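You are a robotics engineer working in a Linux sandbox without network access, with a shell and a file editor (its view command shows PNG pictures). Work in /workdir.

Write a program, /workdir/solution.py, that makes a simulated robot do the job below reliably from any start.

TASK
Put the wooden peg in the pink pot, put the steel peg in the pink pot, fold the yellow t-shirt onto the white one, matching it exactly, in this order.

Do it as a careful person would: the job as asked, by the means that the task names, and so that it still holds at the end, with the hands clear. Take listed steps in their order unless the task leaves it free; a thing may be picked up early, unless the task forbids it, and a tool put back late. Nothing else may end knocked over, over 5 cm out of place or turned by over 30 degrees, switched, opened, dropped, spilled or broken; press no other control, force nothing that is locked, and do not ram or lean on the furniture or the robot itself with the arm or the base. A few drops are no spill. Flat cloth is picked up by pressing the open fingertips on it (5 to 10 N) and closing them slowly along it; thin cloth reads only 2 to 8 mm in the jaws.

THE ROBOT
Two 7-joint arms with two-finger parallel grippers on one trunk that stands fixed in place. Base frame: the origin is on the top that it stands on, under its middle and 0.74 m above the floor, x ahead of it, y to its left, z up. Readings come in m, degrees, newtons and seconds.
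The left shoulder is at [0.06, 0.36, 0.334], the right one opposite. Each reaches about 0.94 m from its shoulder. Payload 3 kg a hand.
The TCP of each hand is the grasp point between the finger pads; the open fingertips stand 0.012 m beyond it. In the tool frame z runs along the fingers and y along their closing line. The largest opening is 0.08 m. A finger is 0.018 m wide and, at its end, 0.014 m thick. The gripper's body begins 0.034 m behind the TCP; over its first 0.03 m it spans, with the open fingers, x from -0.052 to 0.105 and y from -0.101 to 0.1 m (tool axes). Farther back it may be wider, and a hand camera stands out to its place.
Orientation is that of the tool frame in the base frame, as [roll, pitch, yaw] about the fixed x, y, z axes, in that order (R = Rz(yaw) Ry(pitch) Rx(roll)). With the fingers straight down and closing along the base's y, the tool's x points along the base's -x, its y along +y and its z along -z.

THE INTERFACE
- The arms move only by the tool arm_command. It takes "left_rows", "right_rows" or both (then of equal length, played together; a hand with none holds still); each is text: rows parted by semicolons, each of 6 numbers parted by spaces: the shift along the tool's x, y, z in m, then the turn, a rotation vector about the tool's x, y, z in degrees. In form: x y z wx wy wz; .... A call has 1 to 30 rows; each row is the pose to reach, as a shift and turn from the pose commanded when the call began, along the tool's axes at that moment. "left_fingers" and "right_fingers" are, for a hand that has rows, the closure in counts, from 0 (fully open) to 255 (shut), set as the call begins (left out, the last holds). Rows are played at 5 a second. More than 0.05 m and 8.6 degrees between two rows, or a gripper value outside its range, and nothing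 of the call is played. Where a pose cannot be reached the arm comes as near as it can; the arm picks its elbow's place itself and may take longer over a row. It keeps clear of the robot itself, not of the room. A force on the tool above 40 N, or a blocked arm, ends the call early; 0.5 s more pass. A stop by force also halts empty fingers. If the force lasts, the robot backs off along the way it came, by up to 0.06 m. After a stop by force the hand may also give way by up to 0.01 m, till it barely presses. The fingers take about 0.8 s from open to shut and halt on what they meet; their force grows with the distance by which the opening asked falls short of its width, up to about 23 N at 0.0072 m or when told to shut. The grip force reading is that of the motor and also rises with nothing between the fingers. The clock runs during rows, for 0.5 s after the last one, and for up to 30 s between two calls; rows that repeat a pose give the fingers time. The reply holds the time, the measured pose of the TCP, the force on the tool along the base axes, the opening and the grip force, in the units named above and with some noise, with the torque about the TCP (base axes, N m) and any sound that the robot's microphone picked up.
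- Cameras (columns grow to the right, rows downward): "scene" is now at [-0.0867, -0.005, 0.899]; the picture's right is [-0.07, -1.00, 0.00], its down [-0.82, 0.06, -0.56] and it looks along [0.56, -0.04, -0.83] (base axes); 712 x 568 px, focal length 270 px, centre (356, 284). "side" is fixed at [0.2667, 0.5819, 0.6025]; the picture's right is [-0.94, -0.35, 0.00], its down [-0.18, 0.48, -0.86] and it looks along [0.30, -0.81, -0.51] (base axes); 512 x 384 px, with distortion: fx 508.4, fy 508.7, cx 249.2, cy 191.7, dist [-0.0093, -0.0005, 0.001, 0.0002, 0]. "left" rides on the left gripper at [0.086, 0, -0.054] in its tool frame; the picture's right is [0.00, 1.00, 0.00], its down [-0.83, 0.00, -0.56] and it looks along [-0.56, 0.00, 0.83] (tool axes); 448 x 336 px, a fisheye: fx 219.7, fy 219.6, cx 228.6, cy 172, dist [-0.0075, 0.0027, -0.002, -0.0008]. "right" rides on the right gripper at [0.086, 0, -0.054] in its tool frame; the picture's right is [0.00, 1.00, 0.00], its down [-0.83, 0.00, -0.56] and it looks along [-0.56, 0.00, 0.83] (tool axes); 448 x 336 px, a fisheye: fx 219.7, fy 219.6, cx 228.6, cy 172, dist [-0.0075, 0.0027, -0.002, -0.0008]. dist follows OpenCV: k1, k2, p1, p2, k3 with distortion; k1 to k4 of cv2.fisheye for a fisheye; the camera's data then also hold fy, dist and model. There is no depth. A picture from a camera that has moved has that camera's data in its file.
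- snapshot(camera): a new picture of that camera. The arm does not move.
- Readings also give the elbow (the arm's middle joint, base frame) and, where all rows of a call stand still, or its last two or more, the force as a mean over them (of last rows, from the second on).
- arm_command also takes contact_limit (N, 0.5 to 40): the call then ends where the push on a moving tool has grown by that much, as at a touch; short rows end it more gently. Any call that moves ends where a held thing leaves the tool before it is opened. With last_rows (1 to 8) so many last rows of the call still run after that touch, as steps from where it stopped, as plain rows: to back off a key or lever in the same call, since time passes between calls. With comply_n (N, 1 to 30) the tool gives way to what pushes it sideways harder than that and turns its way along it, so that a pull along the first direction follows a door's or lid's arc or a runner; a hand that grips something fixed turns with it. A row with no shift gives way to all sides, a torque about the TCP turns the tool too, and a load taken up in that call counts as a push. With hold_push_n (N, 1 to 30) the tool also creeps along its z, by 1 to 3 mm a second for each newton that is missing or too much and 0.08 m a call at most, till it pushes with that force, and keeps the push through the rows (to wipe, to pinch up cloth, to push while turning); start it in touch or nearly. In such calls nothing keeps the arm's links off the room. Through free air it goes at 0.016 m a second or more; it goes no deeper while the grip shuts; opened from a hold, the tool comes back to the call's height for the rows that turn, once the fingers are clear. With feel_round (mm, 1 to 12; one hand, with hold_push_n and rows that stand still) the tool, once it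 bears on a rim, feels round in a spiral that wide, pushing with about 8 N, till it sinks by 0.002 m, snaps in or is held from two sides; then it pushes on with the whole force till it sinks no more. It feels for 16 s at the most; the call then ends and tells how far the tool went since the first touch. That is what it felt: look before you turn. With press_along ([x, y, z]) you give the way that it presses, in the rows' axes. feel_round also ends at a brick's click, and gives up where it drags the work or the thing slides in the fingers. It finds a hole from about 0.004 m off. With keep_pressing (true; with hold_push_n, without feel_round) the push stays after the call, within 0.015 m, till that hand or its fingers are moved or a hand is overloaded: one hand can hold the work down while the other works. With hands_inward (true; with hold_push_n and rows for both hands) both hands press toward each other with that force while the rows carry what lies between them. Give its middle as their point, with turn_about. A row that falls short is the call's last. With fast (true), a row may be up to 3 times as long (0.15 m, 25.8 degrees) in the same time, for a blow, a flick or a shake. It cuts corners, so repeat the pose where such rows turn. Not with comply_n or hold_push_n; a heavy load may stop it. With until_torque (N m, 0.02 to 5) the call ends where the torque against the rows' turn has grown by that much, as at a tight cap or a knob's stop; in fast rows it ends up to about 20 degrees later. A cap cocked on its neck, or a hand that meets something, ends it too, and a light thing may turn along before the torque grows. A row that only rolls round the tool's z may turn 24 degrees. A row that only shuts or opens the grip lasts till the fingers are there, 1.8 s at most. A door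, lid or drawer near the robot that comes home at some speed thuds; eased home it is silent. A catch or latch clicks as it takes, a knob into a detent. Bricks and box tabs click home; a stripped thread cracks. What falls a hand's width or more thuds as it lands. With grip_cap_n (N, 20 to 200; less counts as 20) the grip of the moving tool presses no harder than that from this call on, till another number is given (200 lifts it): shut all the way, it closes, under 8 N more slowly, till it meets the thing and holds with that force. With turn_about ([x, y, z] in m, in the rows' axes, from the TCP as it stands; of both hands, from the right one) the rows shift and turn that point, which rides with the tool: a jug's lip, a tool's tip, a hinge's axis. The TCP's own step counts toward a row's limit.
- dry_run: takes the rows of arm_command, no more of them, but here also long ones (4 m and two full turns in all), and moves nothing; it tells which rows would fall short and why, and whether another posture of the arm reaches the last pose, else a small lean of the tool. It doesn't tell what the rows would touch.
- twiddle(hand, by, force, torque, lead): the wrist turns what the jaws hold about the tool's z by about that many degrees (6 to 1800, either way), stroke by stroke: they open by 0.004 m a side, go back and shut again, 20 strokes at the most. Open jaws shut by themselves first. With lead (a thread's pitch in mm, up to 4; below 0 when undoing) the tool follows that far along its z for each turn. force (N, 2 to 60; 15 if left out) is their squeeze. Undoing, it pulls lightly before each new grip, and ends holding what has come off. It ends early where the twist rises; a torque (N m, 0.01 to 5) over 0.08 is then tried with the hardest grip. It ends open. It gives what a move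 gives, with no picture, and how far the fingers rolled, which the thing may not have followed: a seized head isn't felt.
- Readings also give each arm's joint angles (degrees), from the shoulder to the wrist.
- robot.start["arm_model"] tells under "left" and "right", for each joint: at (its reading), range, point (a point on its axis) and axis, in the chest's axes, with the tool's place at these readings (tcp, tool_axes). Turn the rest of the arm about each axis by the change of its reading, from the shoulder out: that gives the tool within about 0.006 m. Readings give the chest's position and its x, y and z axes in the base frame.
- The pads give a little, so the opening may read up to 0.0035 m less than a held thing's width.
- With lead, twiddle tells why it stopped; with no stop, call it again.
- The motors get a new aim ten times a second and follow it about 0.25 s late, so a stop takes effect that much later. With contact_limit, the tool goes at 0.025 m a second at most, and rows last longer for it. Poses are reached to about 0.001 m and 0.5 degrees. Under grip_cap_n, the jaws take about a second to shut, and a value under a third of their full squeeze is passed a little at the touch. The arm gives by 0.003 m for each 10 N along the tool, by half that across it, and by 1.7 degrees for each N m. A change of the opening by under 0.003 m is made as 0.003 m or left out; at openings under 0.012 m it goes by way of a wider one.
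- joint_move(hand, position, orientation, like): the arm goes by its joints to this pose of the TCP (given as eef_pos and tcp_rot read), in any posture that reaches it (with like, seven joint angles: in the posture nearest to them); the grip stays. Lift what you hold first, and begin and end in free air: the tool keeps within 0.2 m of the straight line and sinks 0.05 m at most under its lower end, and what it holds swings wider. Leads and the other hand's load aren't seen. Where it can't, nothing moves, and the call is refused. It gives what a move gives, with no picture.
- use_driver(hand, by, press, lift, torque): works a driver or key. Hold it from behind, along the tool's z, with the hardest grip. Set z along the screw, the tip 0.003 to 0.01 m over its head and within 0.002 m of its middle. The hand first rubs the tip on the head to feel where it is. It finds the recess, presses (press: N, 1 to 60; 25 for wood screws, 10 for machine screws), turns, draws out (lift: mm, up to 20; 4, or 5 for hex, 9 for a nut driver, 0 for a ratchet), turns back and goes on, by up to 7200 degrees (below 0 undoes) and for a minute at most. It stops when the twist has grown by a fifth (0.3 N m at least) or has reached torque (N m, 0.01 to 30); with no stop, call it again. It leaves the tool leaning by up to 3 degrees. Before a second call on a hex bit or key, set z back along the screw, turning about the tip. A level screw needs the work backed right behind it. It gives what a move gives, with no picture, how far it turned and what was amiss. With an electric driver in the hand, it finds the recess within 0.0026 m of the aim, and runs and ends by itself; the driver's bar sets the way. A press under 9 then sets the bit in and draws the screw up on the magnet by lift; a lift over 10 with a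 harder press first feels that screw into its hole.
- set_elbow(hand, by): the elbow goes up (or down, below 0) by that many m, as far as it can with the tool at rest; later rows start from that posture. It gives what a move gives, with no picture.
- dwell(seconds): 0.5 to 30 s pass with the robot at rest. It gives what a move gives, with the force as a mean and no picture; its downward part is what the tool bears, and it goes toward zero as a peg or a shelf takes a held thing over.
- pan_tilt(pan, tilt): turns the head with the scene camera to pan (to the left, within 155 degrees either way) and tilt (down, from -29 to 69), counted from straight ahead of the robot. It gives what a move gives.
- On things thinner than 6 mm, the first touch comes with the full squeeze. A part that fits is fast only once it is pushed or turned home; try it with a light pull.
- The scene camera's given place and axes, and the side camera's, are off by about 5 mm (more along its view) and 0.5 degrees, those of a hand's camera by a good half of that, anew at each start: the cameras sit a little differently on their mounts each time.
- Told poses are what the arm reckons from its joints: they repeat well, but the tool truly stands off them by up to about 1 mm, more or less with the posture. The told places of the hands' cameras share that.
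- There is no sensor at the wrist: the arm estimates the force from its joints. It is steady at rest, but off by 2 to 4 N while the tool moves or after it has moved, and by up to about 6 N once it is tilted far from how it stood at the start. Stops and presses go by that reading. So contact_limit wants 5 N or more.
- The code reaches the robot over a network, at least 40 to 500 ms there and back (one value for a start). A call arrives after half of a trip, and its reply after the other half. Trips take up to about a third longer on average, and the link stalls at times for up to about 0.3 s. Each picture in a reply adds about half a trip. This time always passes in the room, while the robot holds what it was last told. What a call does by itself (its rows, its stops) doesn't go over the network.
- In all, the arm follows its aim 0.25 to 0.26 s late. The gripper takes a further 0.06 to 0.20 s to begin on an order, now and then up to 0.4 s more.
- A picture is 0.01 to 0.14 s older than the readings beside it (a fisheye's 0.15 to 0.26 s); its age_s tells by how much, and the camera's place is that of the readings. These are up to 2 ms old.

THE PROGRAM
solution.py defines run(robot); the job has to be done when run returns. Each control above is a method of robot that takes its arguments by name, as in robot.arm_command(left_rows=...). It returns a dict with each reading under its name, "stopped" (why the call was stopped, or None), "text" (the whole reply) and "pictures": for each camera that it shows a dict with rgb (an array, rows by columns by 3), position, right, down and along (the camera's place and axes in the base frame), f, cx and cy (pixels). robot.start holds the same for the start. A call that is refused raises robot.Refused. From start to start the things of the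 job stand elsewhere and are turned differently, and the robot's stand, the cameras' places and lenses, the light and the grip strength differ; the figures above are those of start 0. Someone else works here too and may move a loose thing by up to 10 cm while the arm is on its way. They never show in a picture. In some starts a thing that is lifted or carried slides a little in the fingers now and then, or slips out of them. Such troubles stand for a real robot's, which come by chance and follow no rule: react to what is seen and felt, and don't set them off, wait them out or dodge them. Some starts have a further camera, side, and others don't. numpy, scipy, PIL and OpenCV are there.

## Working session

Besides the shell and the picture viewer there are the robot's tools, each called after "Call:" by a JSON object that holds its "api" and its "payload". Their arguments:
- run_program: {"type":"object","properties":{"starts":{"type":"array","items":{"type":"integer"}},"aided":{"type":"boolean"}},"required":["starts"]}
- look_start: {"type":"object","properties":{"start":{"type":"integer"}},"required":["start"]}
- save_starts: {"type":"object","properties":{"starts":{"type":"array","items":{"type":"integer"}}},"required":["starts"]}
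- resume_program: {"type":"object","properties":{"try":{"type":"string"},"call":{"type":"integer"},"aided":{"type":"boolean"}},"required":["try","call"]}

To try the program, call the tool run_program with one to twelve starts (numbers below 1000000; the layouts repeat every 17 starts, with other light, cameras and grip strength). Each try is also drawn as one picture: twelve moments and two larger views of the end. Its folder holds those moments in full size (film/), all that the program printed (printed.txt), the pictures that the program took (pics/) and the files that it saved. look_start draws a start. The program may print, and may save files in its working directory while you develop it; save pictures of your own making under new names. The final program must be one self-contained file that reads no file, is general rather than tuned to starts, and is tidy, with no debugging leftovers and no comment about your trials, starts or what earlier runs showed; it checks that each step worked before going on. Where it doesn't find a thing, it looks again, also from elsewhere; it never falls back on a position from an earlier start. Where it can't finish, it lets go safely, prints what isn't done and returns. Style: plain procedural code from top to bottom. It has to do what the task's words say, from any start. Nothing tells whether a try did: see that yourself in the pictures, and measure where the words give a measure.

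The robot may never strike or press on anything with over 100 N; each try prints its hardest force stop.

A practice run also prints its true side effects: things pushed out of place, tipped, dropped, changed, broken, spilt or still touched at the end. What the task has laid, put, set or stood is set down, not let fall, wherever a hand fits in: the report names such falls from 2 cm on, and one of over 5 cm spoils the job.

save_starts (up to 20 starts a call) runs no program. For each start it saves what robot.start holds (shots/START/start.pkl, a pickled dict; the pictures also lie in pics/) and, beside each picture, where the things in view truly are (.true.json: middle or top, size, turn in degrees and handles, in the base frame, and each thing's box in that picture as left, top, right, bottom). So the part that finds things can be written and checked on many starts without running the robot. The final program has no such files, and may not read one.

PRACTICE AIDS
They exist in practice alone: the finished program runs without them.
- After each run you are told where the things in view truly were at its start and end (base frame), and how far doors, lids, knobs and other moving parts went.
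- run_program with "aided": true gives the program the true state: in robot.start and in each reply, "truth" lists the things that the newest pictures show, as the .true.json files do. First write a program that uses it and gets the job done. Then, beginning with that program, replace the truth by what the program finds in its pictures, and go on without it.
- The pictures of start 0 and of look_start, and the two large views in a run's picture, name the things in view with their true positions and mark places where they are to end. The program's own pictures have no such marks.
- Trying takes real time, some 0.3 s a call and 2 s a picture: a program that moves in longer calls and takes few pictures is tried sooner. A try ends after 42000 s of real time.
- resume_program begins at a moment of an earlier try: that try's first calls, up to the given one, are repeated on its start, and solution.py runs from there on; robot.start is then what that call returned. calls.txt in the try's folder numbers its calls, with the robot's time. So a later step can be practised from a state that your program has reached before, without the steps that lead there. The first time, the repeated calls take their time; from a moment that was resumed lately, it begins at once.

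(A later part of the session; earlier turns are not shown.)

View /workdir/v/scenes0.png

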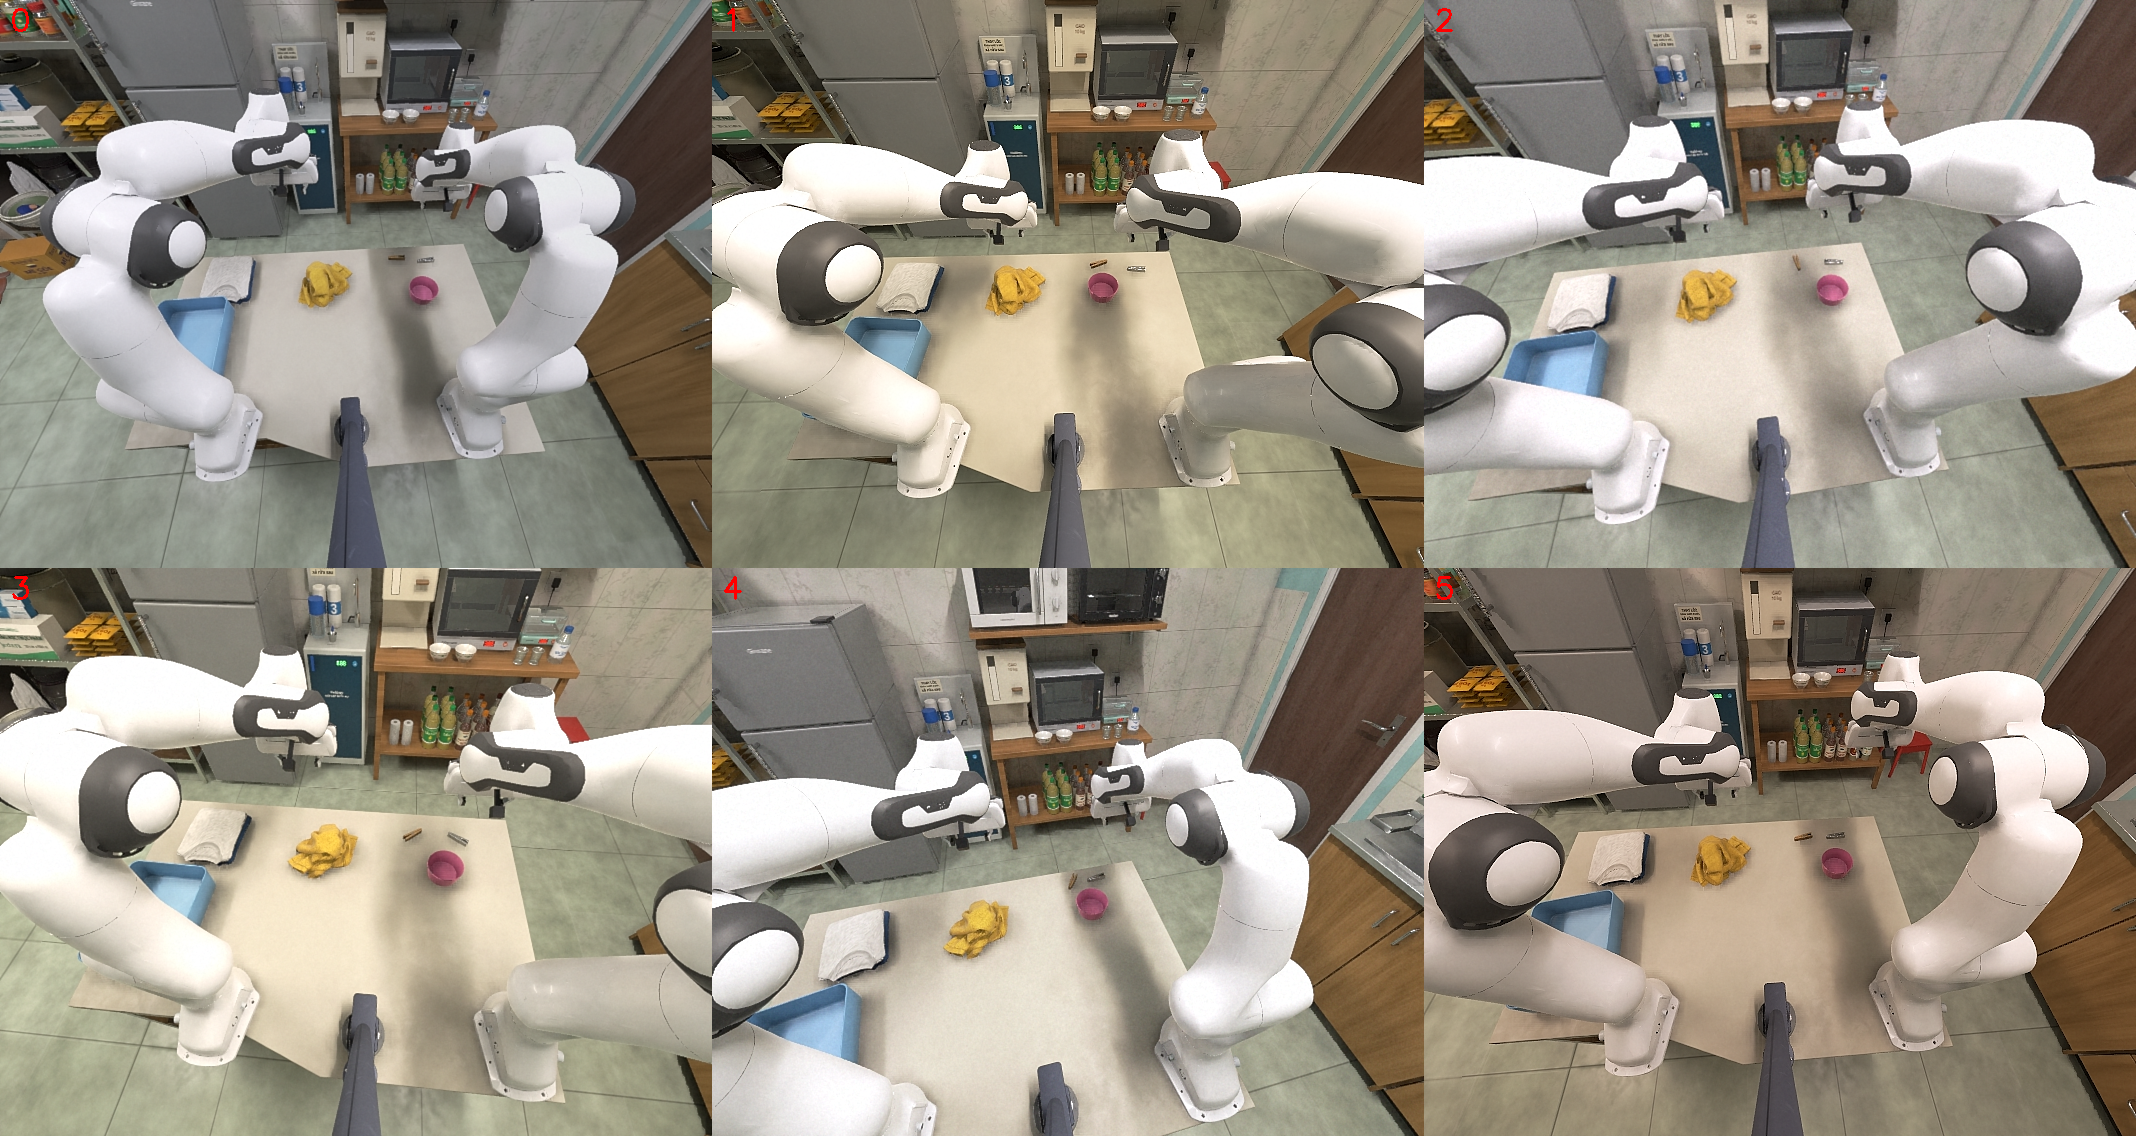

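View /workdir/v/scenes1.png

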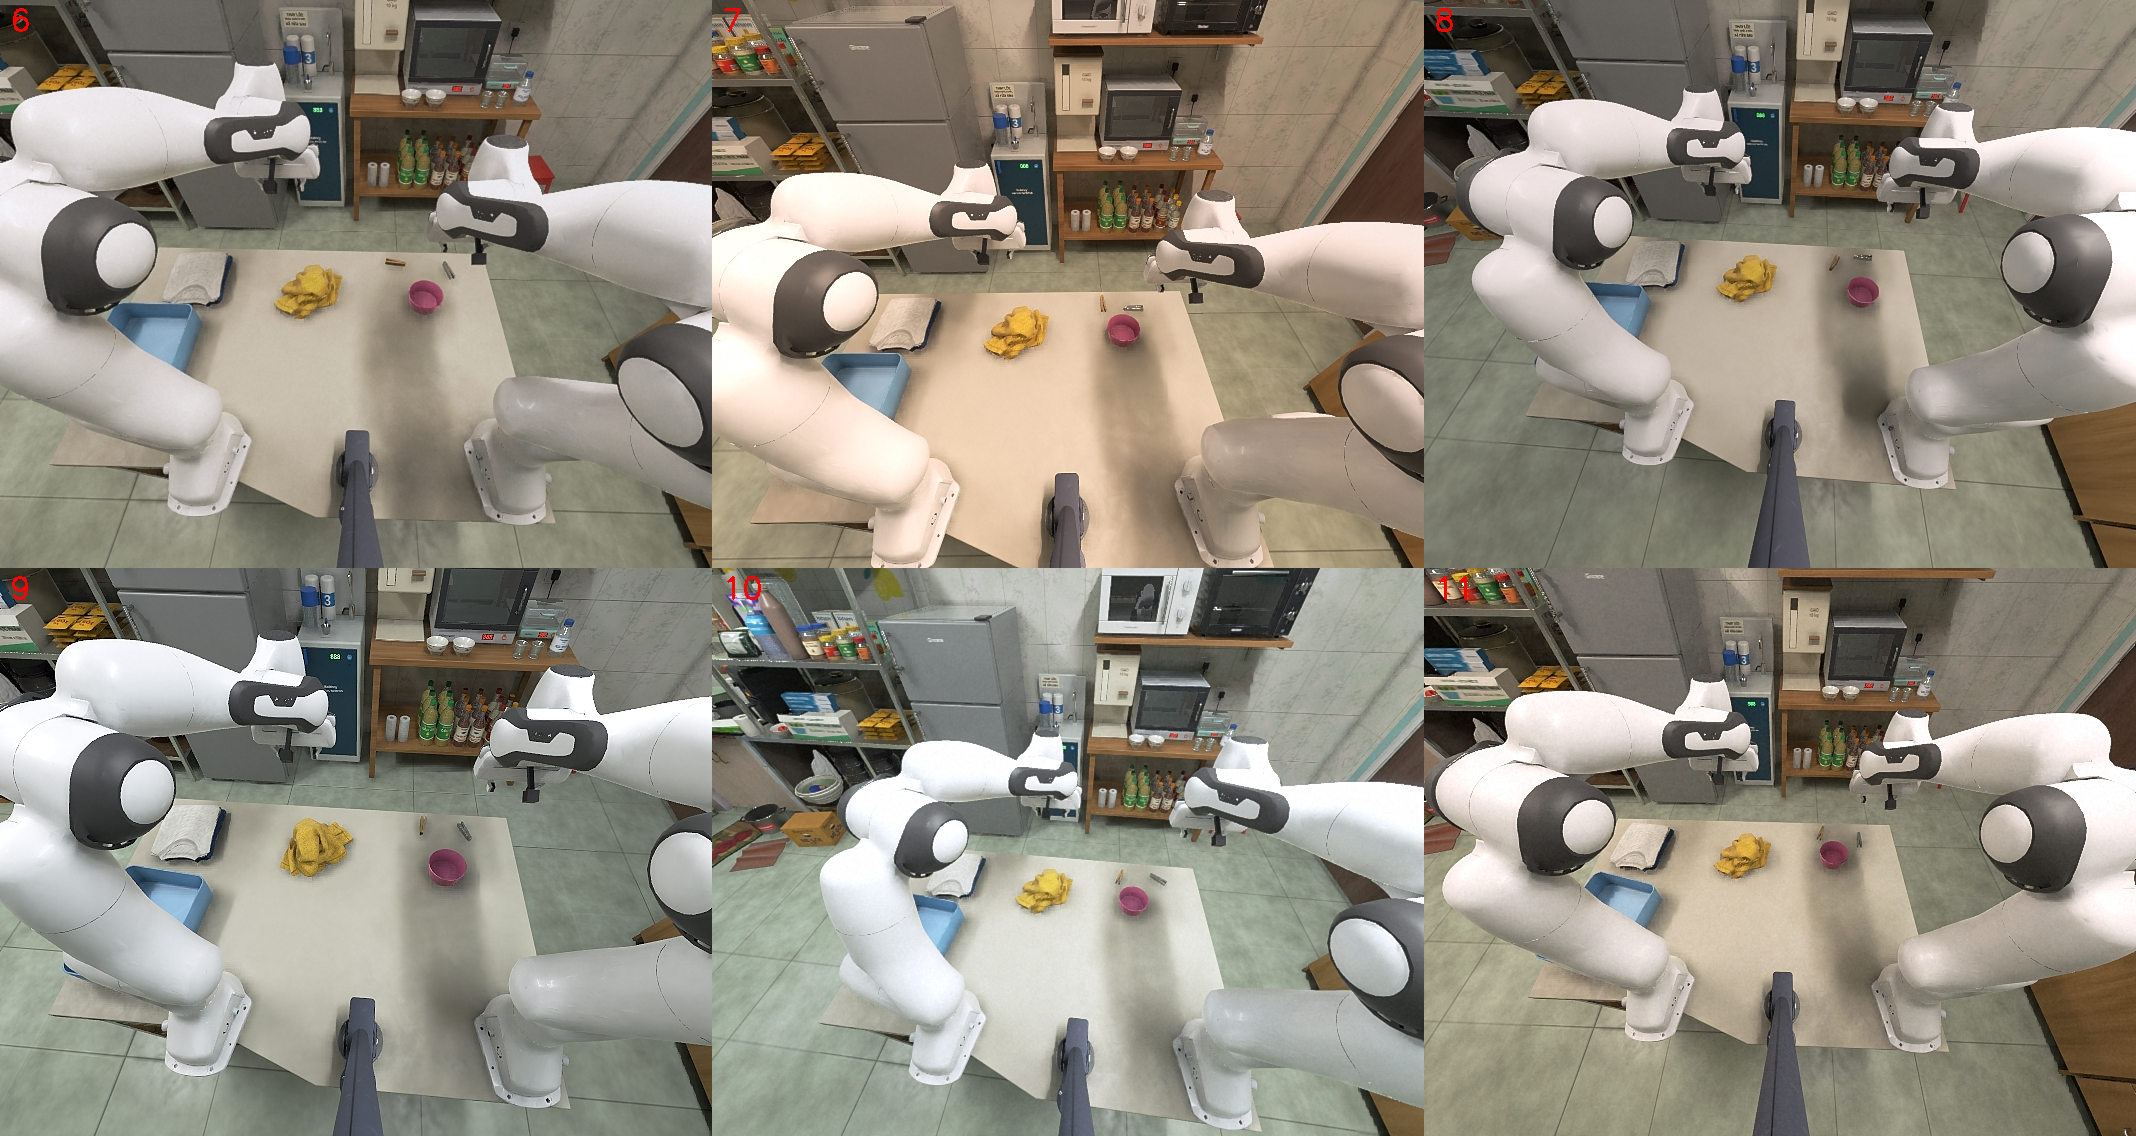

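View /workdir/v/scenes2.png

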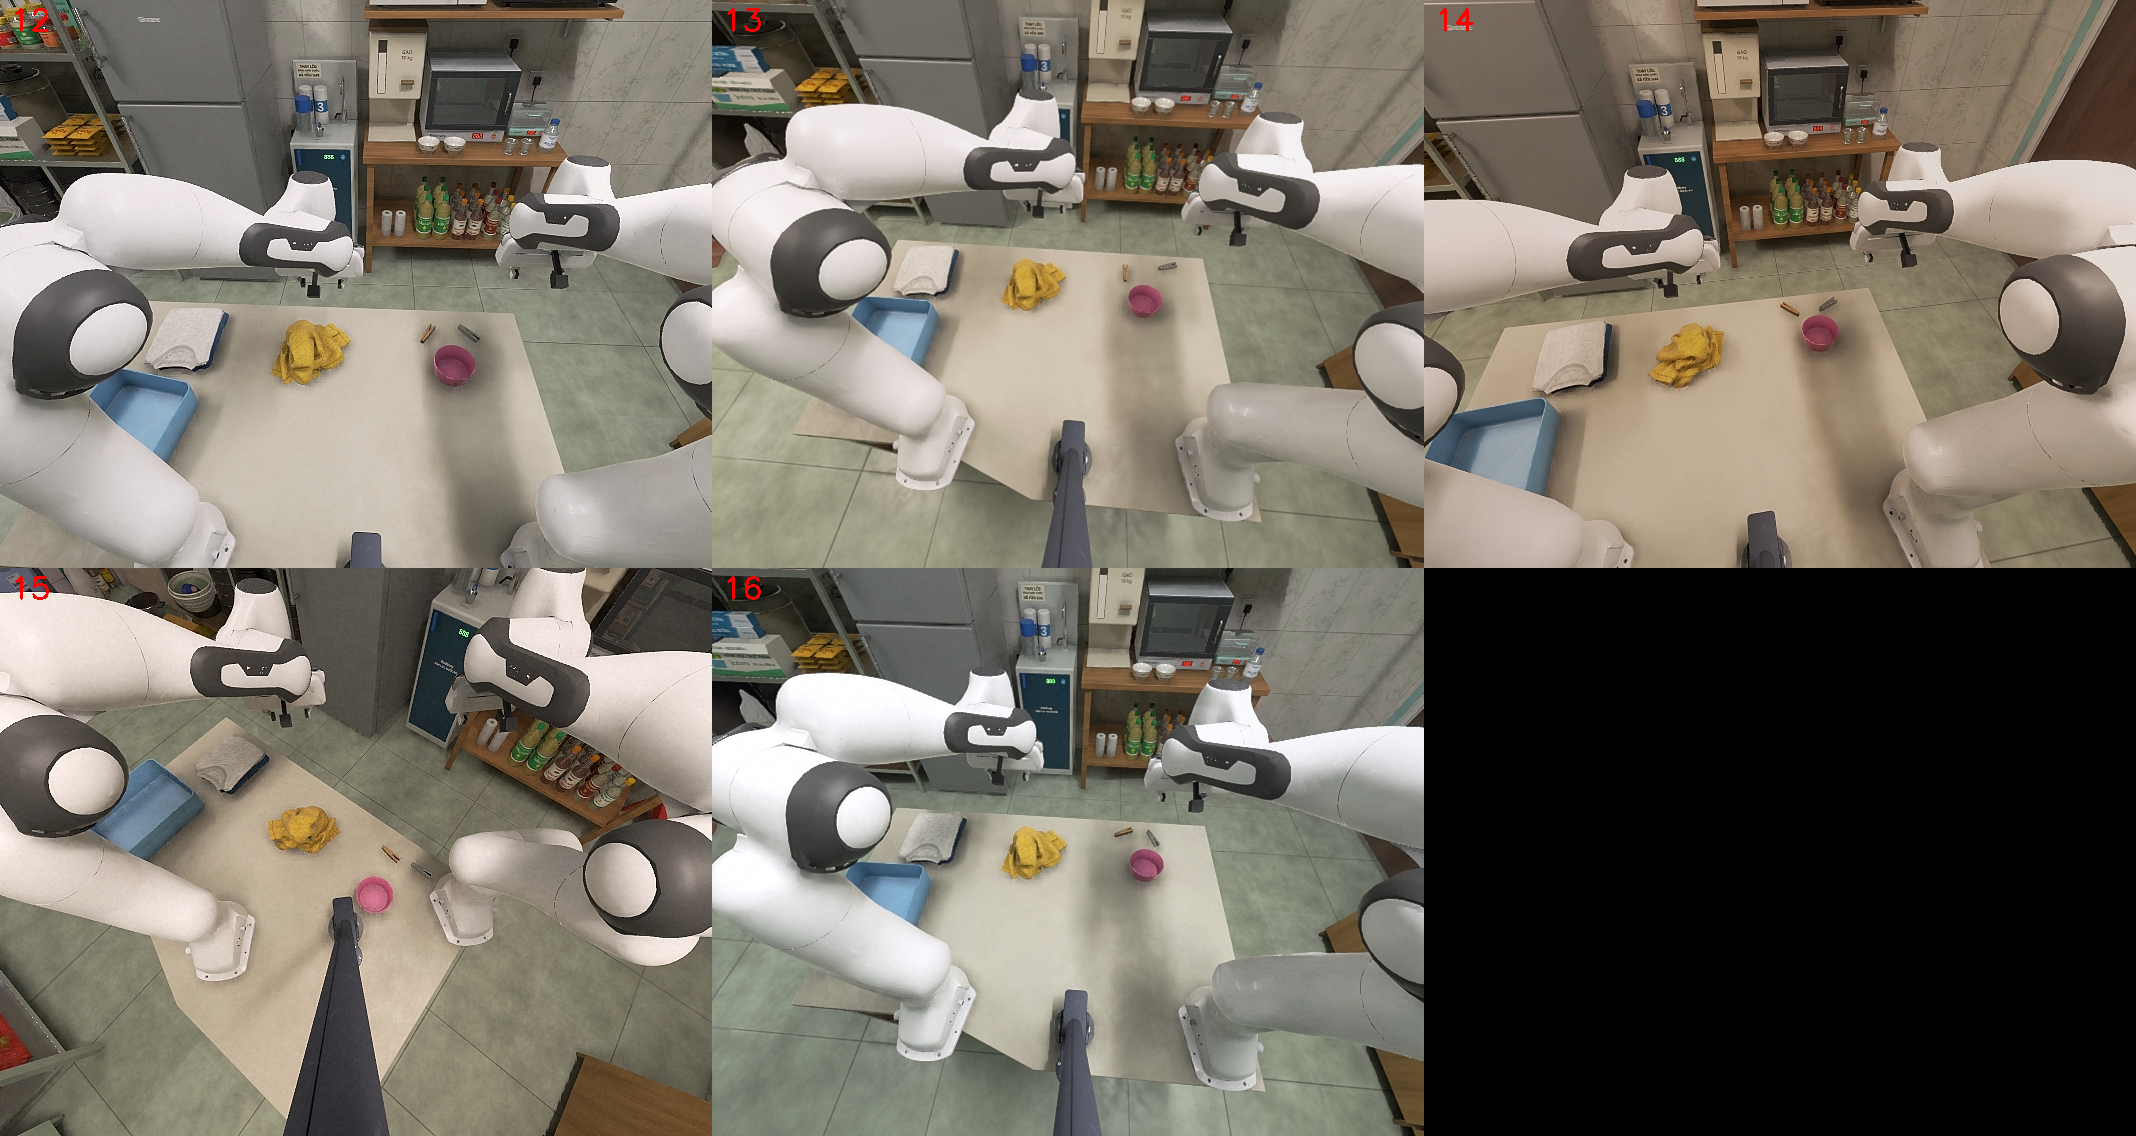

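```bash
cd /workdir; python3 -c "
import cv2,numpy as np
ims=[cv2.imread(f'shots/{i}/pics/000_side.png') for i in [0,1,3,4,8,15]]
print([im.shape for im in ims])
ims=[cv2.resize(s,(640,480)) for s in ims]
cv2.imwrite('v/sides.png',np.vstack([np.hstack(ims[:3]),np.hstack(ims[3:])]))
im=cv2.imread('shots/12/pics/000_scene.png')[290:420,120:380]
im2=cv2.imread('shots/14/pics/000_scene.png')[290:420,80:340]
cv2.imwrite('v/z.png',cv2.resize(np.vstack([im,im2]),None,fx=4,fy=4,interpolation=cv2.INTER_CUBIC))
"; for i in 0 1 2 3 4 15; do cat shots/$i/pics/000_side.json; echo; done; cat shots/15/pics/000_left.true.json; cat shots/0/pics/000_left.true.json
```

```text
[(384, 512, 3), (384, 512, 3), (384, 512, 3), (384, 512, 3), (384, 512, 3), (384, 512, 3)]
{"position": [0.2667, 0.5819, 0.6025], "right": [-0.9385, -0.3452, 0.0], "down": [-0.1771, 0.4817, -0.8583], "along": [0.2962, -0.8055, -0.5132], "f": 508.4, "cx": 249.2, "cy": 191.7, "fy": 508.7, "dist": [-0.0093, -0.0005, 0.001, 0.0002, 0], "model": "radial", "age_s": 0.094}
{"position": [0.9831, 0.3664, 0.639], "right": [-0.5952, 0.8036, 0.0], "down": [0.478, 0.3541, -0.8038], "along": [-0.6459, -0.4785, -0.5949], "f": 490.8, "cx": 249.2, "cy": 191.7, "fy": 491.0, "dist": [-0.0093, -0.0005, 0.001, 0.0002, 0], "model": "radial", "age_s": 0.041}
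{"position": [0.2268, -0.6687, 0.696], "right": [0.9185, -0.3954, 0.0], "down": [-0.2599, -0.6036, -0.7538], "along": [0.2981, 0.6923, -0.6571], "f": 449.4, "cx": 249.2, "cy": 191.7, "fy": 449.6, "dist": [-0.0093, -0.0005, 0.001, 0.0002, 0], "model": "radial", "age_s": 0.104}
{"position": [1.0072, -0.3169, 0.6757], "right": [0.5121, 0.8589, 0.0], "down": [0.5641, -0.3363, -0.7541], "along": [-0.6477, 0.3861, -0.6568], "f": 417.5, "cx": 249.2, "cy": 191.7, "fy": 417.7, "dist": [-0.0093, -0.0005, 0.001, 0.0002, 0], "model": "radial", "age_s": 0.117}
{"position": [0.9553, -0.013, 0.8671], "right": [-0.1876, 0.9822, 0.0], "down": [0.8122, 0.1551, -0.5623], "along": [-0.5523, -0.1055, -0.8269], "f": 523.6, "cx": 249.2, "cy": 191.7, "fy": 523.9, "dist": [-0.0093, -0.0005, 0.001, 0.0002, 0], "model": "radial", "age_s": 0.042}
{"position": [0.8389, -0.3232, 0.7728], "right": [0.4651, 0.8853, 0.0], "down": [0.5581, -0.2932, -0.7762], "along": [-0.6871, 0.361, -0.6305], "f": 523.6, "cx": 249.2, "cy": 191.7, "fy": 523.9, "dist": [-0.0093, -0.0005, 0.001, 0.0002, 0], "model": "radial", "age_s": 0.065}
{"time_s": 0.0, "things": [{"name": "wooden peg", "centre": [0.219, -0.171, 0.008], "size": [0.072, 0.019, 0.016], "yaw": 38.0, "tilt": 0, "foot_top_z": [0.0, 0.016], "box": [84, -50, 98, -40]}, {"name": "pink pot", "centre": [0.083, -0.096, 0.025], "size": [0.11, 0.11, 0.051], "yaw": 38.0, "tilt": 0, "foot_top_z": [0.0, 0.051]}, {"name": "steel peg", "centre": [0.151, -0.259, 0.008], "size": [0.072, 0.019, 0.016], "yaw": 45.0, "tilt": 0, "foot_top_z": [0.0, 0.016]}, {"name": "yellow t-shirt", "centre": [0.338, 0.102, 0.032], "corners": [[0.387, 0.219, 0.008], [0.299, 0.203, 0.002], [0.317, -0.018, 0.004], [0.373, -0.006, 0.004]], "top_z": 0.111, "own_corners": [[0.397, 0.049, 0.001],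 [0.34, 0.094, 0.001], [0.372, 0.206, 0.001], [0.322, 0.009, 0.001]], "lies_open": 0.2, "neck": [0.294, 0.177, 0.005], "box": [150, -71, 344, 35]}, {"name": "folded white t-shirt", "centre": [0.636, 0.349, 0.031], "size": [0.189, 0.229, 0.021], "yaw": 46.0, "tilt": 0, "foot_top_z": [0.021, 0.042], "box": [302, 83, 409, 208]}, {"name": "folded blue t-shirt", "centre": [0.634, 0.346, 0.01], "size": [0.189, 0.229, 0.021], "yaw": 44.0, "tilt": 0, "foot_top_z": [-0.002, 0.022], "box": [295, 81, 384, 201]}]}{"time_s": 0.0, "things": [{"name": "wooden peg", "centre": [0.642, -0.232, 0.008], "size": [0.072, 0.019, 0.016], "yaw": 88.0, "tilt": 0, "foot_top_z": [0.0, 0.016], "box": [38, 86, 65, 103]}, {"name": "pink pot", "centre": [0.456, -0.303, 0.025], "size": [0.11, 0.11, 0.051], "yaw": -18.0, "tilt": 0, "foot_top_z": [0.0, 0.051], "box": [0, -15, 58, 60]}, {"name": "steel peg", "centre": [0.62, -0.354, 0.008], "size": [0.072, 0.019, 0.016], "yaw": 94.0, "tilt": 0, "foot_top_z": [0.0, 0.016], "box": [10, 87, 31, 103]}, {"name": "yellow t-shirt", "centre": [0.523, 0.079, 0.032], "corners": [[0.452, 0.179, 0.004], [0.422, 0.13, 0.004], [0.571, -0.038, 0.008], [0.622, 0.035, 0.002]], "top_z": 0.111, "own_corners": [[0.444, 0.075, 0.001], [0.516, 0.083, 0.001], [0.572, -0.019, 0.001], [0.468, 0.156, 0.001]], "lies_open": 0.2, "neck": [0.607, 0.057, 0.005], "box": [110, -45, 242, 72]}, {"name": "folded white t-shirt", "centre": [0.566, 0.453, 0.031], "size": [0.189, 0.229, 0.021], "yaw": 89.0, "tilt": 0, "foot_top_z": [0.021, 0.042], "box": [313, -24, 443, 121]}]}
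```

View /workdir/v/sides.png

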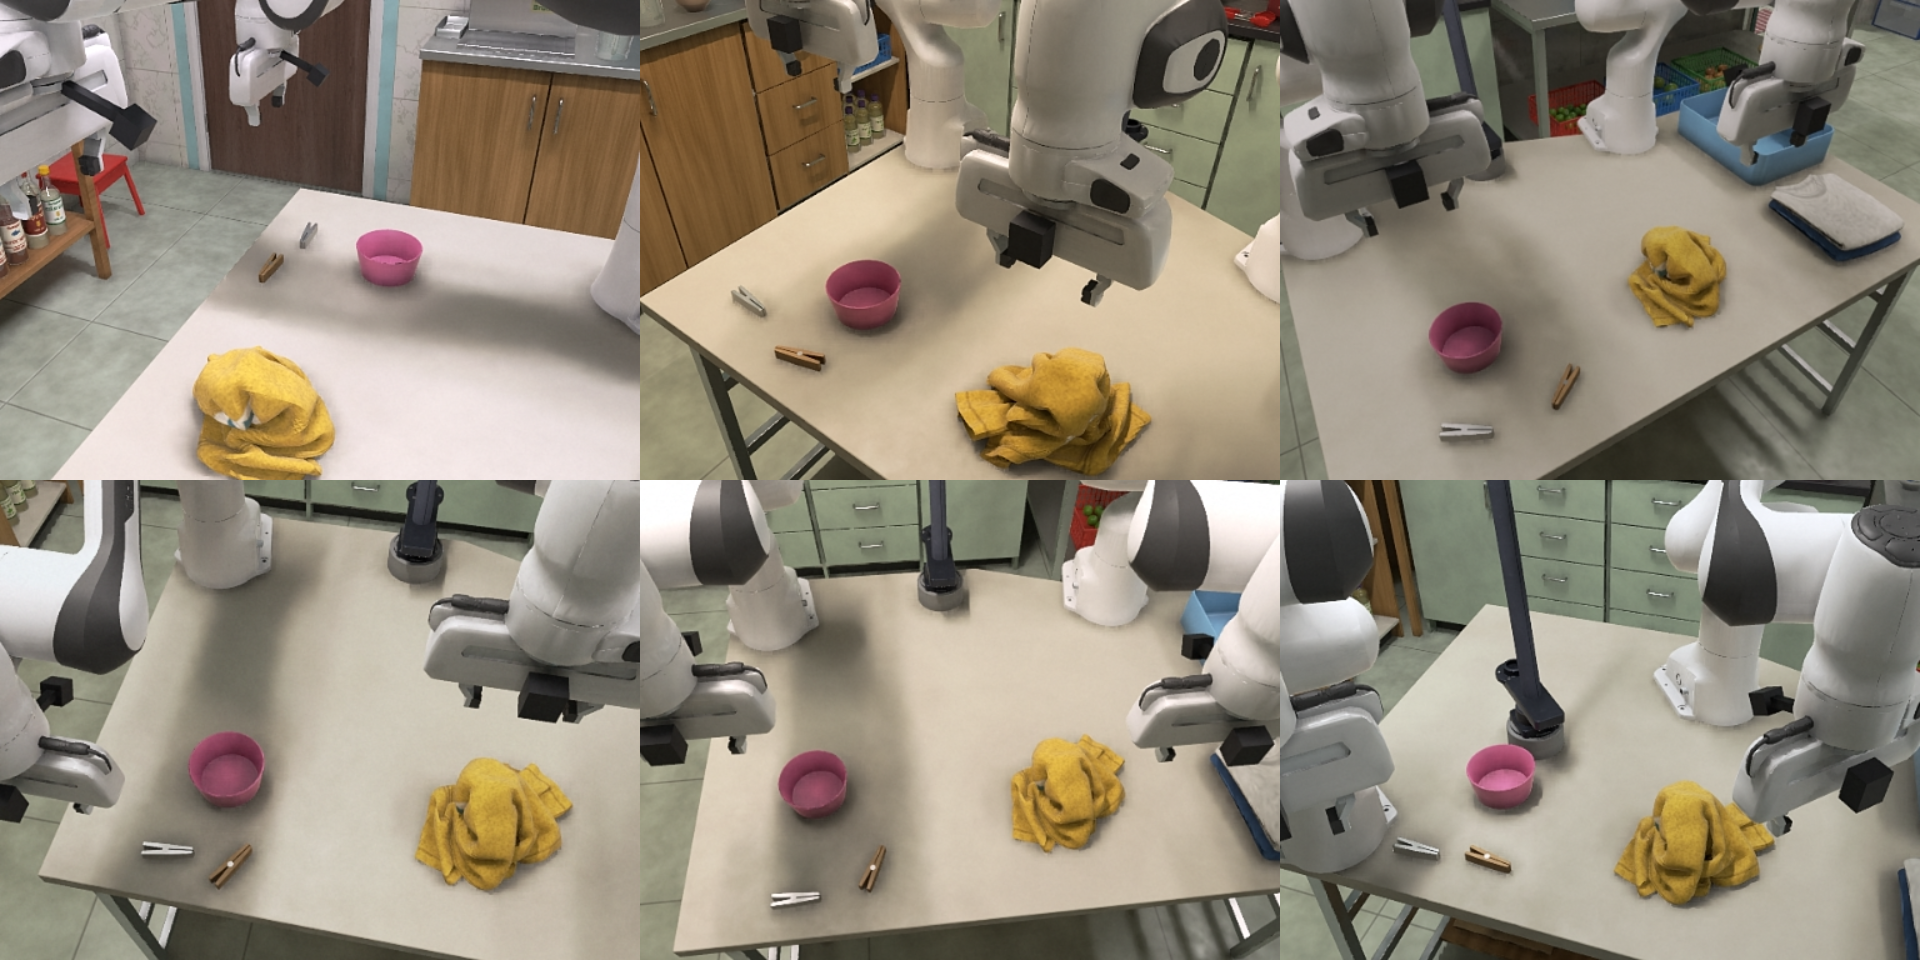

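View /workdir/v/z.png

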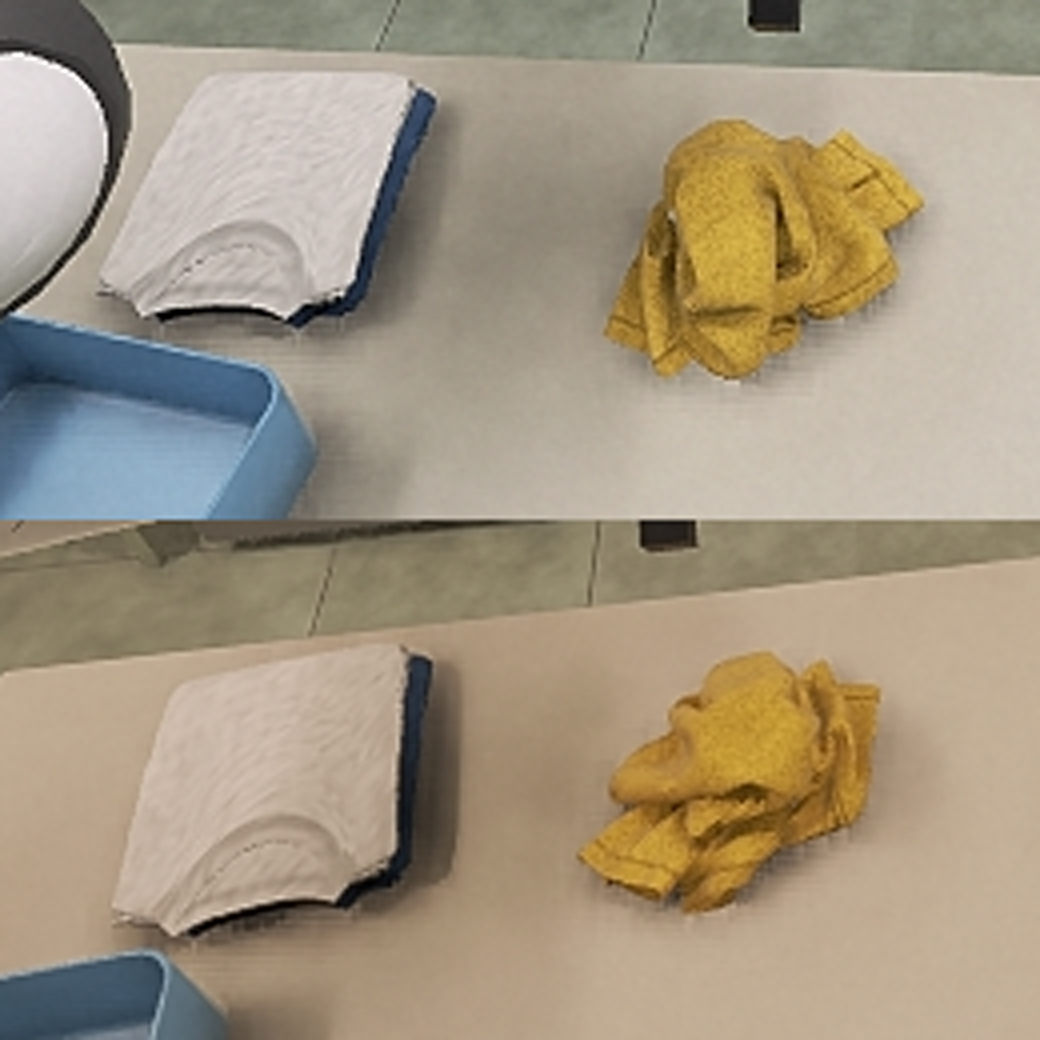

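```bash
mkdir -p /workdir/dev && cd /workdir && cat > dev/base.py <<'EOF'
import time
import numpy as np
import cv2
from scipy.spatial.transform import Rotation as Rot, Slerp

HANDS = ("left", "right")
S = {}


def note(reply):
    S["r"] = reply
    return reply


def pose(hand):
    r = S["r"]
    return (np.array(r[hand + "_eef_pos"], float),
            Rot.from_euler("xyz", r[hand + "_tcp_rot"], degrees=True).as_matrix())


def down(yaw=0.0, pitch=0.0, roll=0.0):
    """Fingers down, turned by yaw about the vertical; pitch leans the fingertips ahead, roll to the left."""
    base = np.diag([-1.0, 1.0, -1.0])
    return Rot.from_euler("ZYX", [yaw, -pitch, roll], degrees=True).as_matrix() @ base


def path_rows(hand_paths, speed, turn):
    """Samples the hands' way points, leg by leg, into poses 0.2 s apart."""
    now = {h: pose(h) for h in hand_paths}
    out = {h: [] for h in hand_paths}
    legs = max(len(p) for p in hand_paths.values())
    for i in range(legs):
        goal, n = {}, 1
        for h, path in hand_paths.items():
            p, R = path[min(i, len(path) - 1)]
            goal[h] = (now[h][0] if p is None else np.array(p, float), now[h][1] if R is None else R)
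            ang = np.degrees(Rot.from_matrix(now[h][1].T @ goal[h][1]).magnitude())
            n = max(n, np.linalg.norm(goal[h][0] - now[h][0]) / (speed * 0.2), ang / (turn * 0.2))
        n = int(np.ceil(n - 1e-6))
        for h in hand_paths:
            rv = Rot.from_matrix(now[h][1].T @ goal[h][1]).as_rotvec()
            for k in range(1, n + 1):
                out[h].append((now[h][0] + (goal[h][0] - now[h][0]) * k / n,
                               now[h][1] @ Rot.from_rotvec(rv * k / n).as_matrix()))
        now = goal
    return out


def row_text(hand, poses):
    p0, R0 = pose(hand)
    rows = []
    for p, R in poses:
        d = R0.T @ (p - p0)
        w = Rot.from_matrix(R0.T @ R).as_rotvec(degrees=True)
        rows.append("%.4f %.4f %.4f %.2f %.2f %.2f" % (*d, *w))
    return "; ".join(rows)


def play(rows, fingers=None, **opts):
    n = len(next(iter(rows.values())))
    calls = int(np.ceil(n / 20.0)) if n > 30 else 1
    size = int(np.ceil(n / calls))
    for i in range(0, n, size):
        args = {h + "_rows": row_text(h, rows[h][i:i + size]) for h in rows}
        for h, f in (fingers or {}).items():
            args[h + "_fingers"] = int(f)
        r = note(S["robot"].arm_command(**args, **opts))
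        if r["stopped"]:
            print("stopped:", r["stopped"])
            break
    return r


def move(paths, speed=0.22, turn=38.0, fingers=None, hold=0, **opts):
    paths = {h: (p if isinstance(p, list) else [p]) for h, p in paths.items()}
    rows = path_rows(paths, speed, turn)
    for h in rows:
        rows[h] += [rows[h][-1]] * hold
    return play(rows, fingers, **opts)


def jaws(widths, rows=1, **opts):
    args = {}
    for h, w in widths.items():
        args[h + "_rows"] = "; ".join(["0 0 0 0 0 0"] * rows)
        args[h + "_fingers"] = counts(w)
    return note(S["robot"].arm_command(**args, **opts))


def counts(width):
    return int(round(255 * (1 - width / 0.08)))


def snap(camera):
    r = S["robot"].snapshot(camera=camera)
    S["snap"] = r
    return r["pictures"][camera]


def tell(tag=""):
    r = S["r"]
    print("[%s] t=%.1f real=%.0f" % (tag, r["time_s"], time.time() - S["t0"]))
    for h in HANDS:
        print("   ", h, r[h + "_eef_pos"], r[h + "_tcp_rot"], "F", r[h + "_wrist_force"], "w", r[h + "_gripper_width"], "q", r[h + "_joint angles"])
    for src in (S.get("snap"), r):
        for t in (src or {}).get("truth", []):
            if t["name"].startswith("yellow"):
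                print("    truth", {k: v for k, v in t.items() if k not in ("name", "box")})
                return


def begin(robot):
    S["robot"] = robot
    S["t0"] = time.time()
    note(robot.start)
EOF
cat > dev/mk.sh <<'EOF'
#!/bin/bash
cd /workdir; cat "$@" > solution.py; python3 -c "import ast;ast.parse(open('solution.py').read())"
EOF
chmod +x dev/mk.sh
cat > dev/e1.py <<'EOF'

def run(robot):
    begin(robot)
    print(robot.start.get("truth"))
    r = move({"left": ([0.48, 0.54, 0.22], down(0, -34)), "right": ([0.52, -0.2, 0.25], down(0, -34))})
    print(r["text"]); print(list(r), list(r["pictures"]))
    tell("look")
    snap("left"); snap("right"); snap("scene")
    tell("snaps")
    move({"left": ([0.5, 0.17, 0.25], down(0, -34))})
    snap("left")
    move({"left": [([0.52, 0.18, 0.2], down(0)), ([0.52, 0.18, 0.06], down(0))], "right": ([0.45, -0.35, 0.3], down(0))})
    tell("down")
    r = jaws({"left": 0})
    print(r["text"])
    tell("shut")
    move({"left": ([0.45, 0.15, 0.65], down(0))})
    tell("lift")
    snap("scene"); snap("side"); snap("left")
    tell("end")
EOF
dev/mk.sh dev/base.py dev/e1.py
```

```text
(no output)
```

Call:
{"api": "run_program", "payload": {"starts": [1], "aided": true}}

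```text
start 1: the program ran to its end; ended at 17 s after 12 calls; force stops 0; side effects: ws tee is still touched; picture: runs/002_start1/film.png
truly, at the start (base frame, m): wooden peg middle [0.646, -0.149, 0.008], turned -71.0 degrees; pink pot middle [0.513, -0.149, 0.025], turned -68.0 degrees; steel peg middle [0.614, -0.293, 0.008], turned 85.0 degrees; yellow t-shirt middle [0.523, 0.179, 0.032], its own corners (two of the hem, then the upper outer ends) [[0.444, 0.175, 0.001], [0.516, 0.183, 0.001], [0.572, 0.081, 0.001], [0.468, 0.256, 0.001]], the middle of its top edge [0.607, 0.157, 0.005], 20% lying open
truly, at the end (base frame, m): wooden peg middle [0.646, -0.149, 0.008], turned -71.0 degrees; pink pot middle [0.513, -0.149, 0.025], turned -68.0 degrees; steel peg middle [0.614, -0.293, 0.008], turned 85.0 degrees; yellow t-shirt middle [0.442, 0.152, 0.575], its own corners (two of the hem, then the upper outer ends) [[0.378, 0.12, 0.524], [0.429, 0.147, 0.557], [0.501, 0.117, 0.496], [0.349, 0.143, 0.418]], the middle of its top edge [0.537, 0.179, 0.517], 13% lying open
torque: [-0.06, 0.0, -0.22]
left_gripper_width: 0.0088
left_grip_force: 13.2
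left_joint angles: [17.6, 21.8, 3.3, 137.5, -3.1, 20.9, 23.8]
left_elbow: [0.2429, 0.2969, 0.597]
right_eef_pos: [0.4496, -0.3496, 0.3004]
right_tcp_rot: [179.9, 0.0, -179.9]
right_wrist_force: [0.4, 1.3, 0.7]
right_mean force: [0.45, 1.28, 0.67]
right_torque: [-0.21, 0.17, -0.07]
right_gripper_width: 0.08
right_grip_force: 0.0
right_joint angles: [0.9, -25.7, 0.6, 149.8, 0.4, 55.8, 1.1]
right_elbow: [-0.003, -0.3599, 0.655]
left joints allow a turn about the tool's z of: [270.0, -140.0]
chest position: [-0.0001, -0.0001, 0.334]
chest axes: [[1.0, 0.0, 0.0], [0.0, 1.0, 0.0], [0.0, 0.0, 1.0]]
head pan, tilt: [-1.7, 54.6]
[shut] t=13.2 real=113
    left [0.5197, 0.1792, 0.0599] [-179.9, -0.2, -179.8] F [1.2, 0.1, 0.9] w 0.0088 q [17.6, 21.8, 3.3, 137.5, -3.1, 20.9, 23.8]
    right [0.4496, -0.3496, 0.3004] [179.9, 0.0, -179.9] F [0.4, 1.3, 0.7] w 0.08 q [0.9, -25.7, 0.6, 149.8, 0.4, 55.8, 1.1]
    truth {'centre': [0.523, 0.179, 0.032], 'corners': [[0.452, 0.279, 0.004], [0.422, 0.23, 0.004], [0.571, 0.062, 0.008], [0.622, 0.135, 0.002]], 'top_z': 0.111, 'own_corners': [[0.444, 0.175, 0.001], [0.516, 0.183, 0.001], [0.572, 0.081, 0.001], [0.468, 0.256, 0.001]], 'lies_open': 0.2, 'neck': [0.607, 0.157, 0.005]}
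[lift] t=16.8 real=199
    left [0.4479, 0.1497, 0.6502] [-179.9, 0.2, -179.8] F [0.9, 0.0, -0.6] w 0.0087 q [18.0, -12.6, 8.3, 84.5, 1.9, 107.8, 26.9]
    right [0.4496, -0.3496, 0.3004] [179.9, 0.0, -179.9] F [0.7, 1.3, 0.6] w 0.08 q [0.9, -25.7, 0.6, 149.8, 0.4, 55.8, 1.1]
    truth {'centre': [0.523, 0.179, 0.032], 'corners': [[0.452, 0.279, 0.004], [0.422, 0.23, 0.004], [0.571, 0.062, 0.008], [0.622, 0.135, 0.002]], 'top_z': 0.111, 'own_corners': [[0.444, 0.175, 0.001], [0.516, 0.183, 0.001], [0.572, 0.081, 0.001], [0.468, 0.256, 0.001]], 'lies_open': 0.2, 'neck': [0.607, 0.157, 0.005]}
[end] t=16.8 real=214
    left [0.4479, 0.1497, 0.6502] [-179.9, 0.2, -179.8] F [0.9, 0.0, -0.6] w 0.0087 q [18.0, -12.6, 8.3, 84.5, 1.9, 107.8, 26.9]
    right [0.4496, -0.3496, 0.3004] [179.9, 0.0, -179.9] F [0.7, 1.3, 0.6] w 0.08 q [0.9, -25.7, 0.6, 149.8, 0.4, 55.8, 1.1]
    truth {'centre': [0.442, 0.152, 0.576], 'corners': [[0.542, 0.178, 0.525], [0.339, 0.142, 0.44], [0.34, 0.107, 0.513], [0.536, 0.114, 0.585]], 'top_z': 0.684, 'own_corners': [[0.378, 0.119, 0.524], [0.429, 0.147, 0.557], [0.502, 0.116, 0.496], [0.349, 0.14, 0.418]], 'lies_open': 0.13, 'neck': [0.537, 0.178, 0.517]}
```

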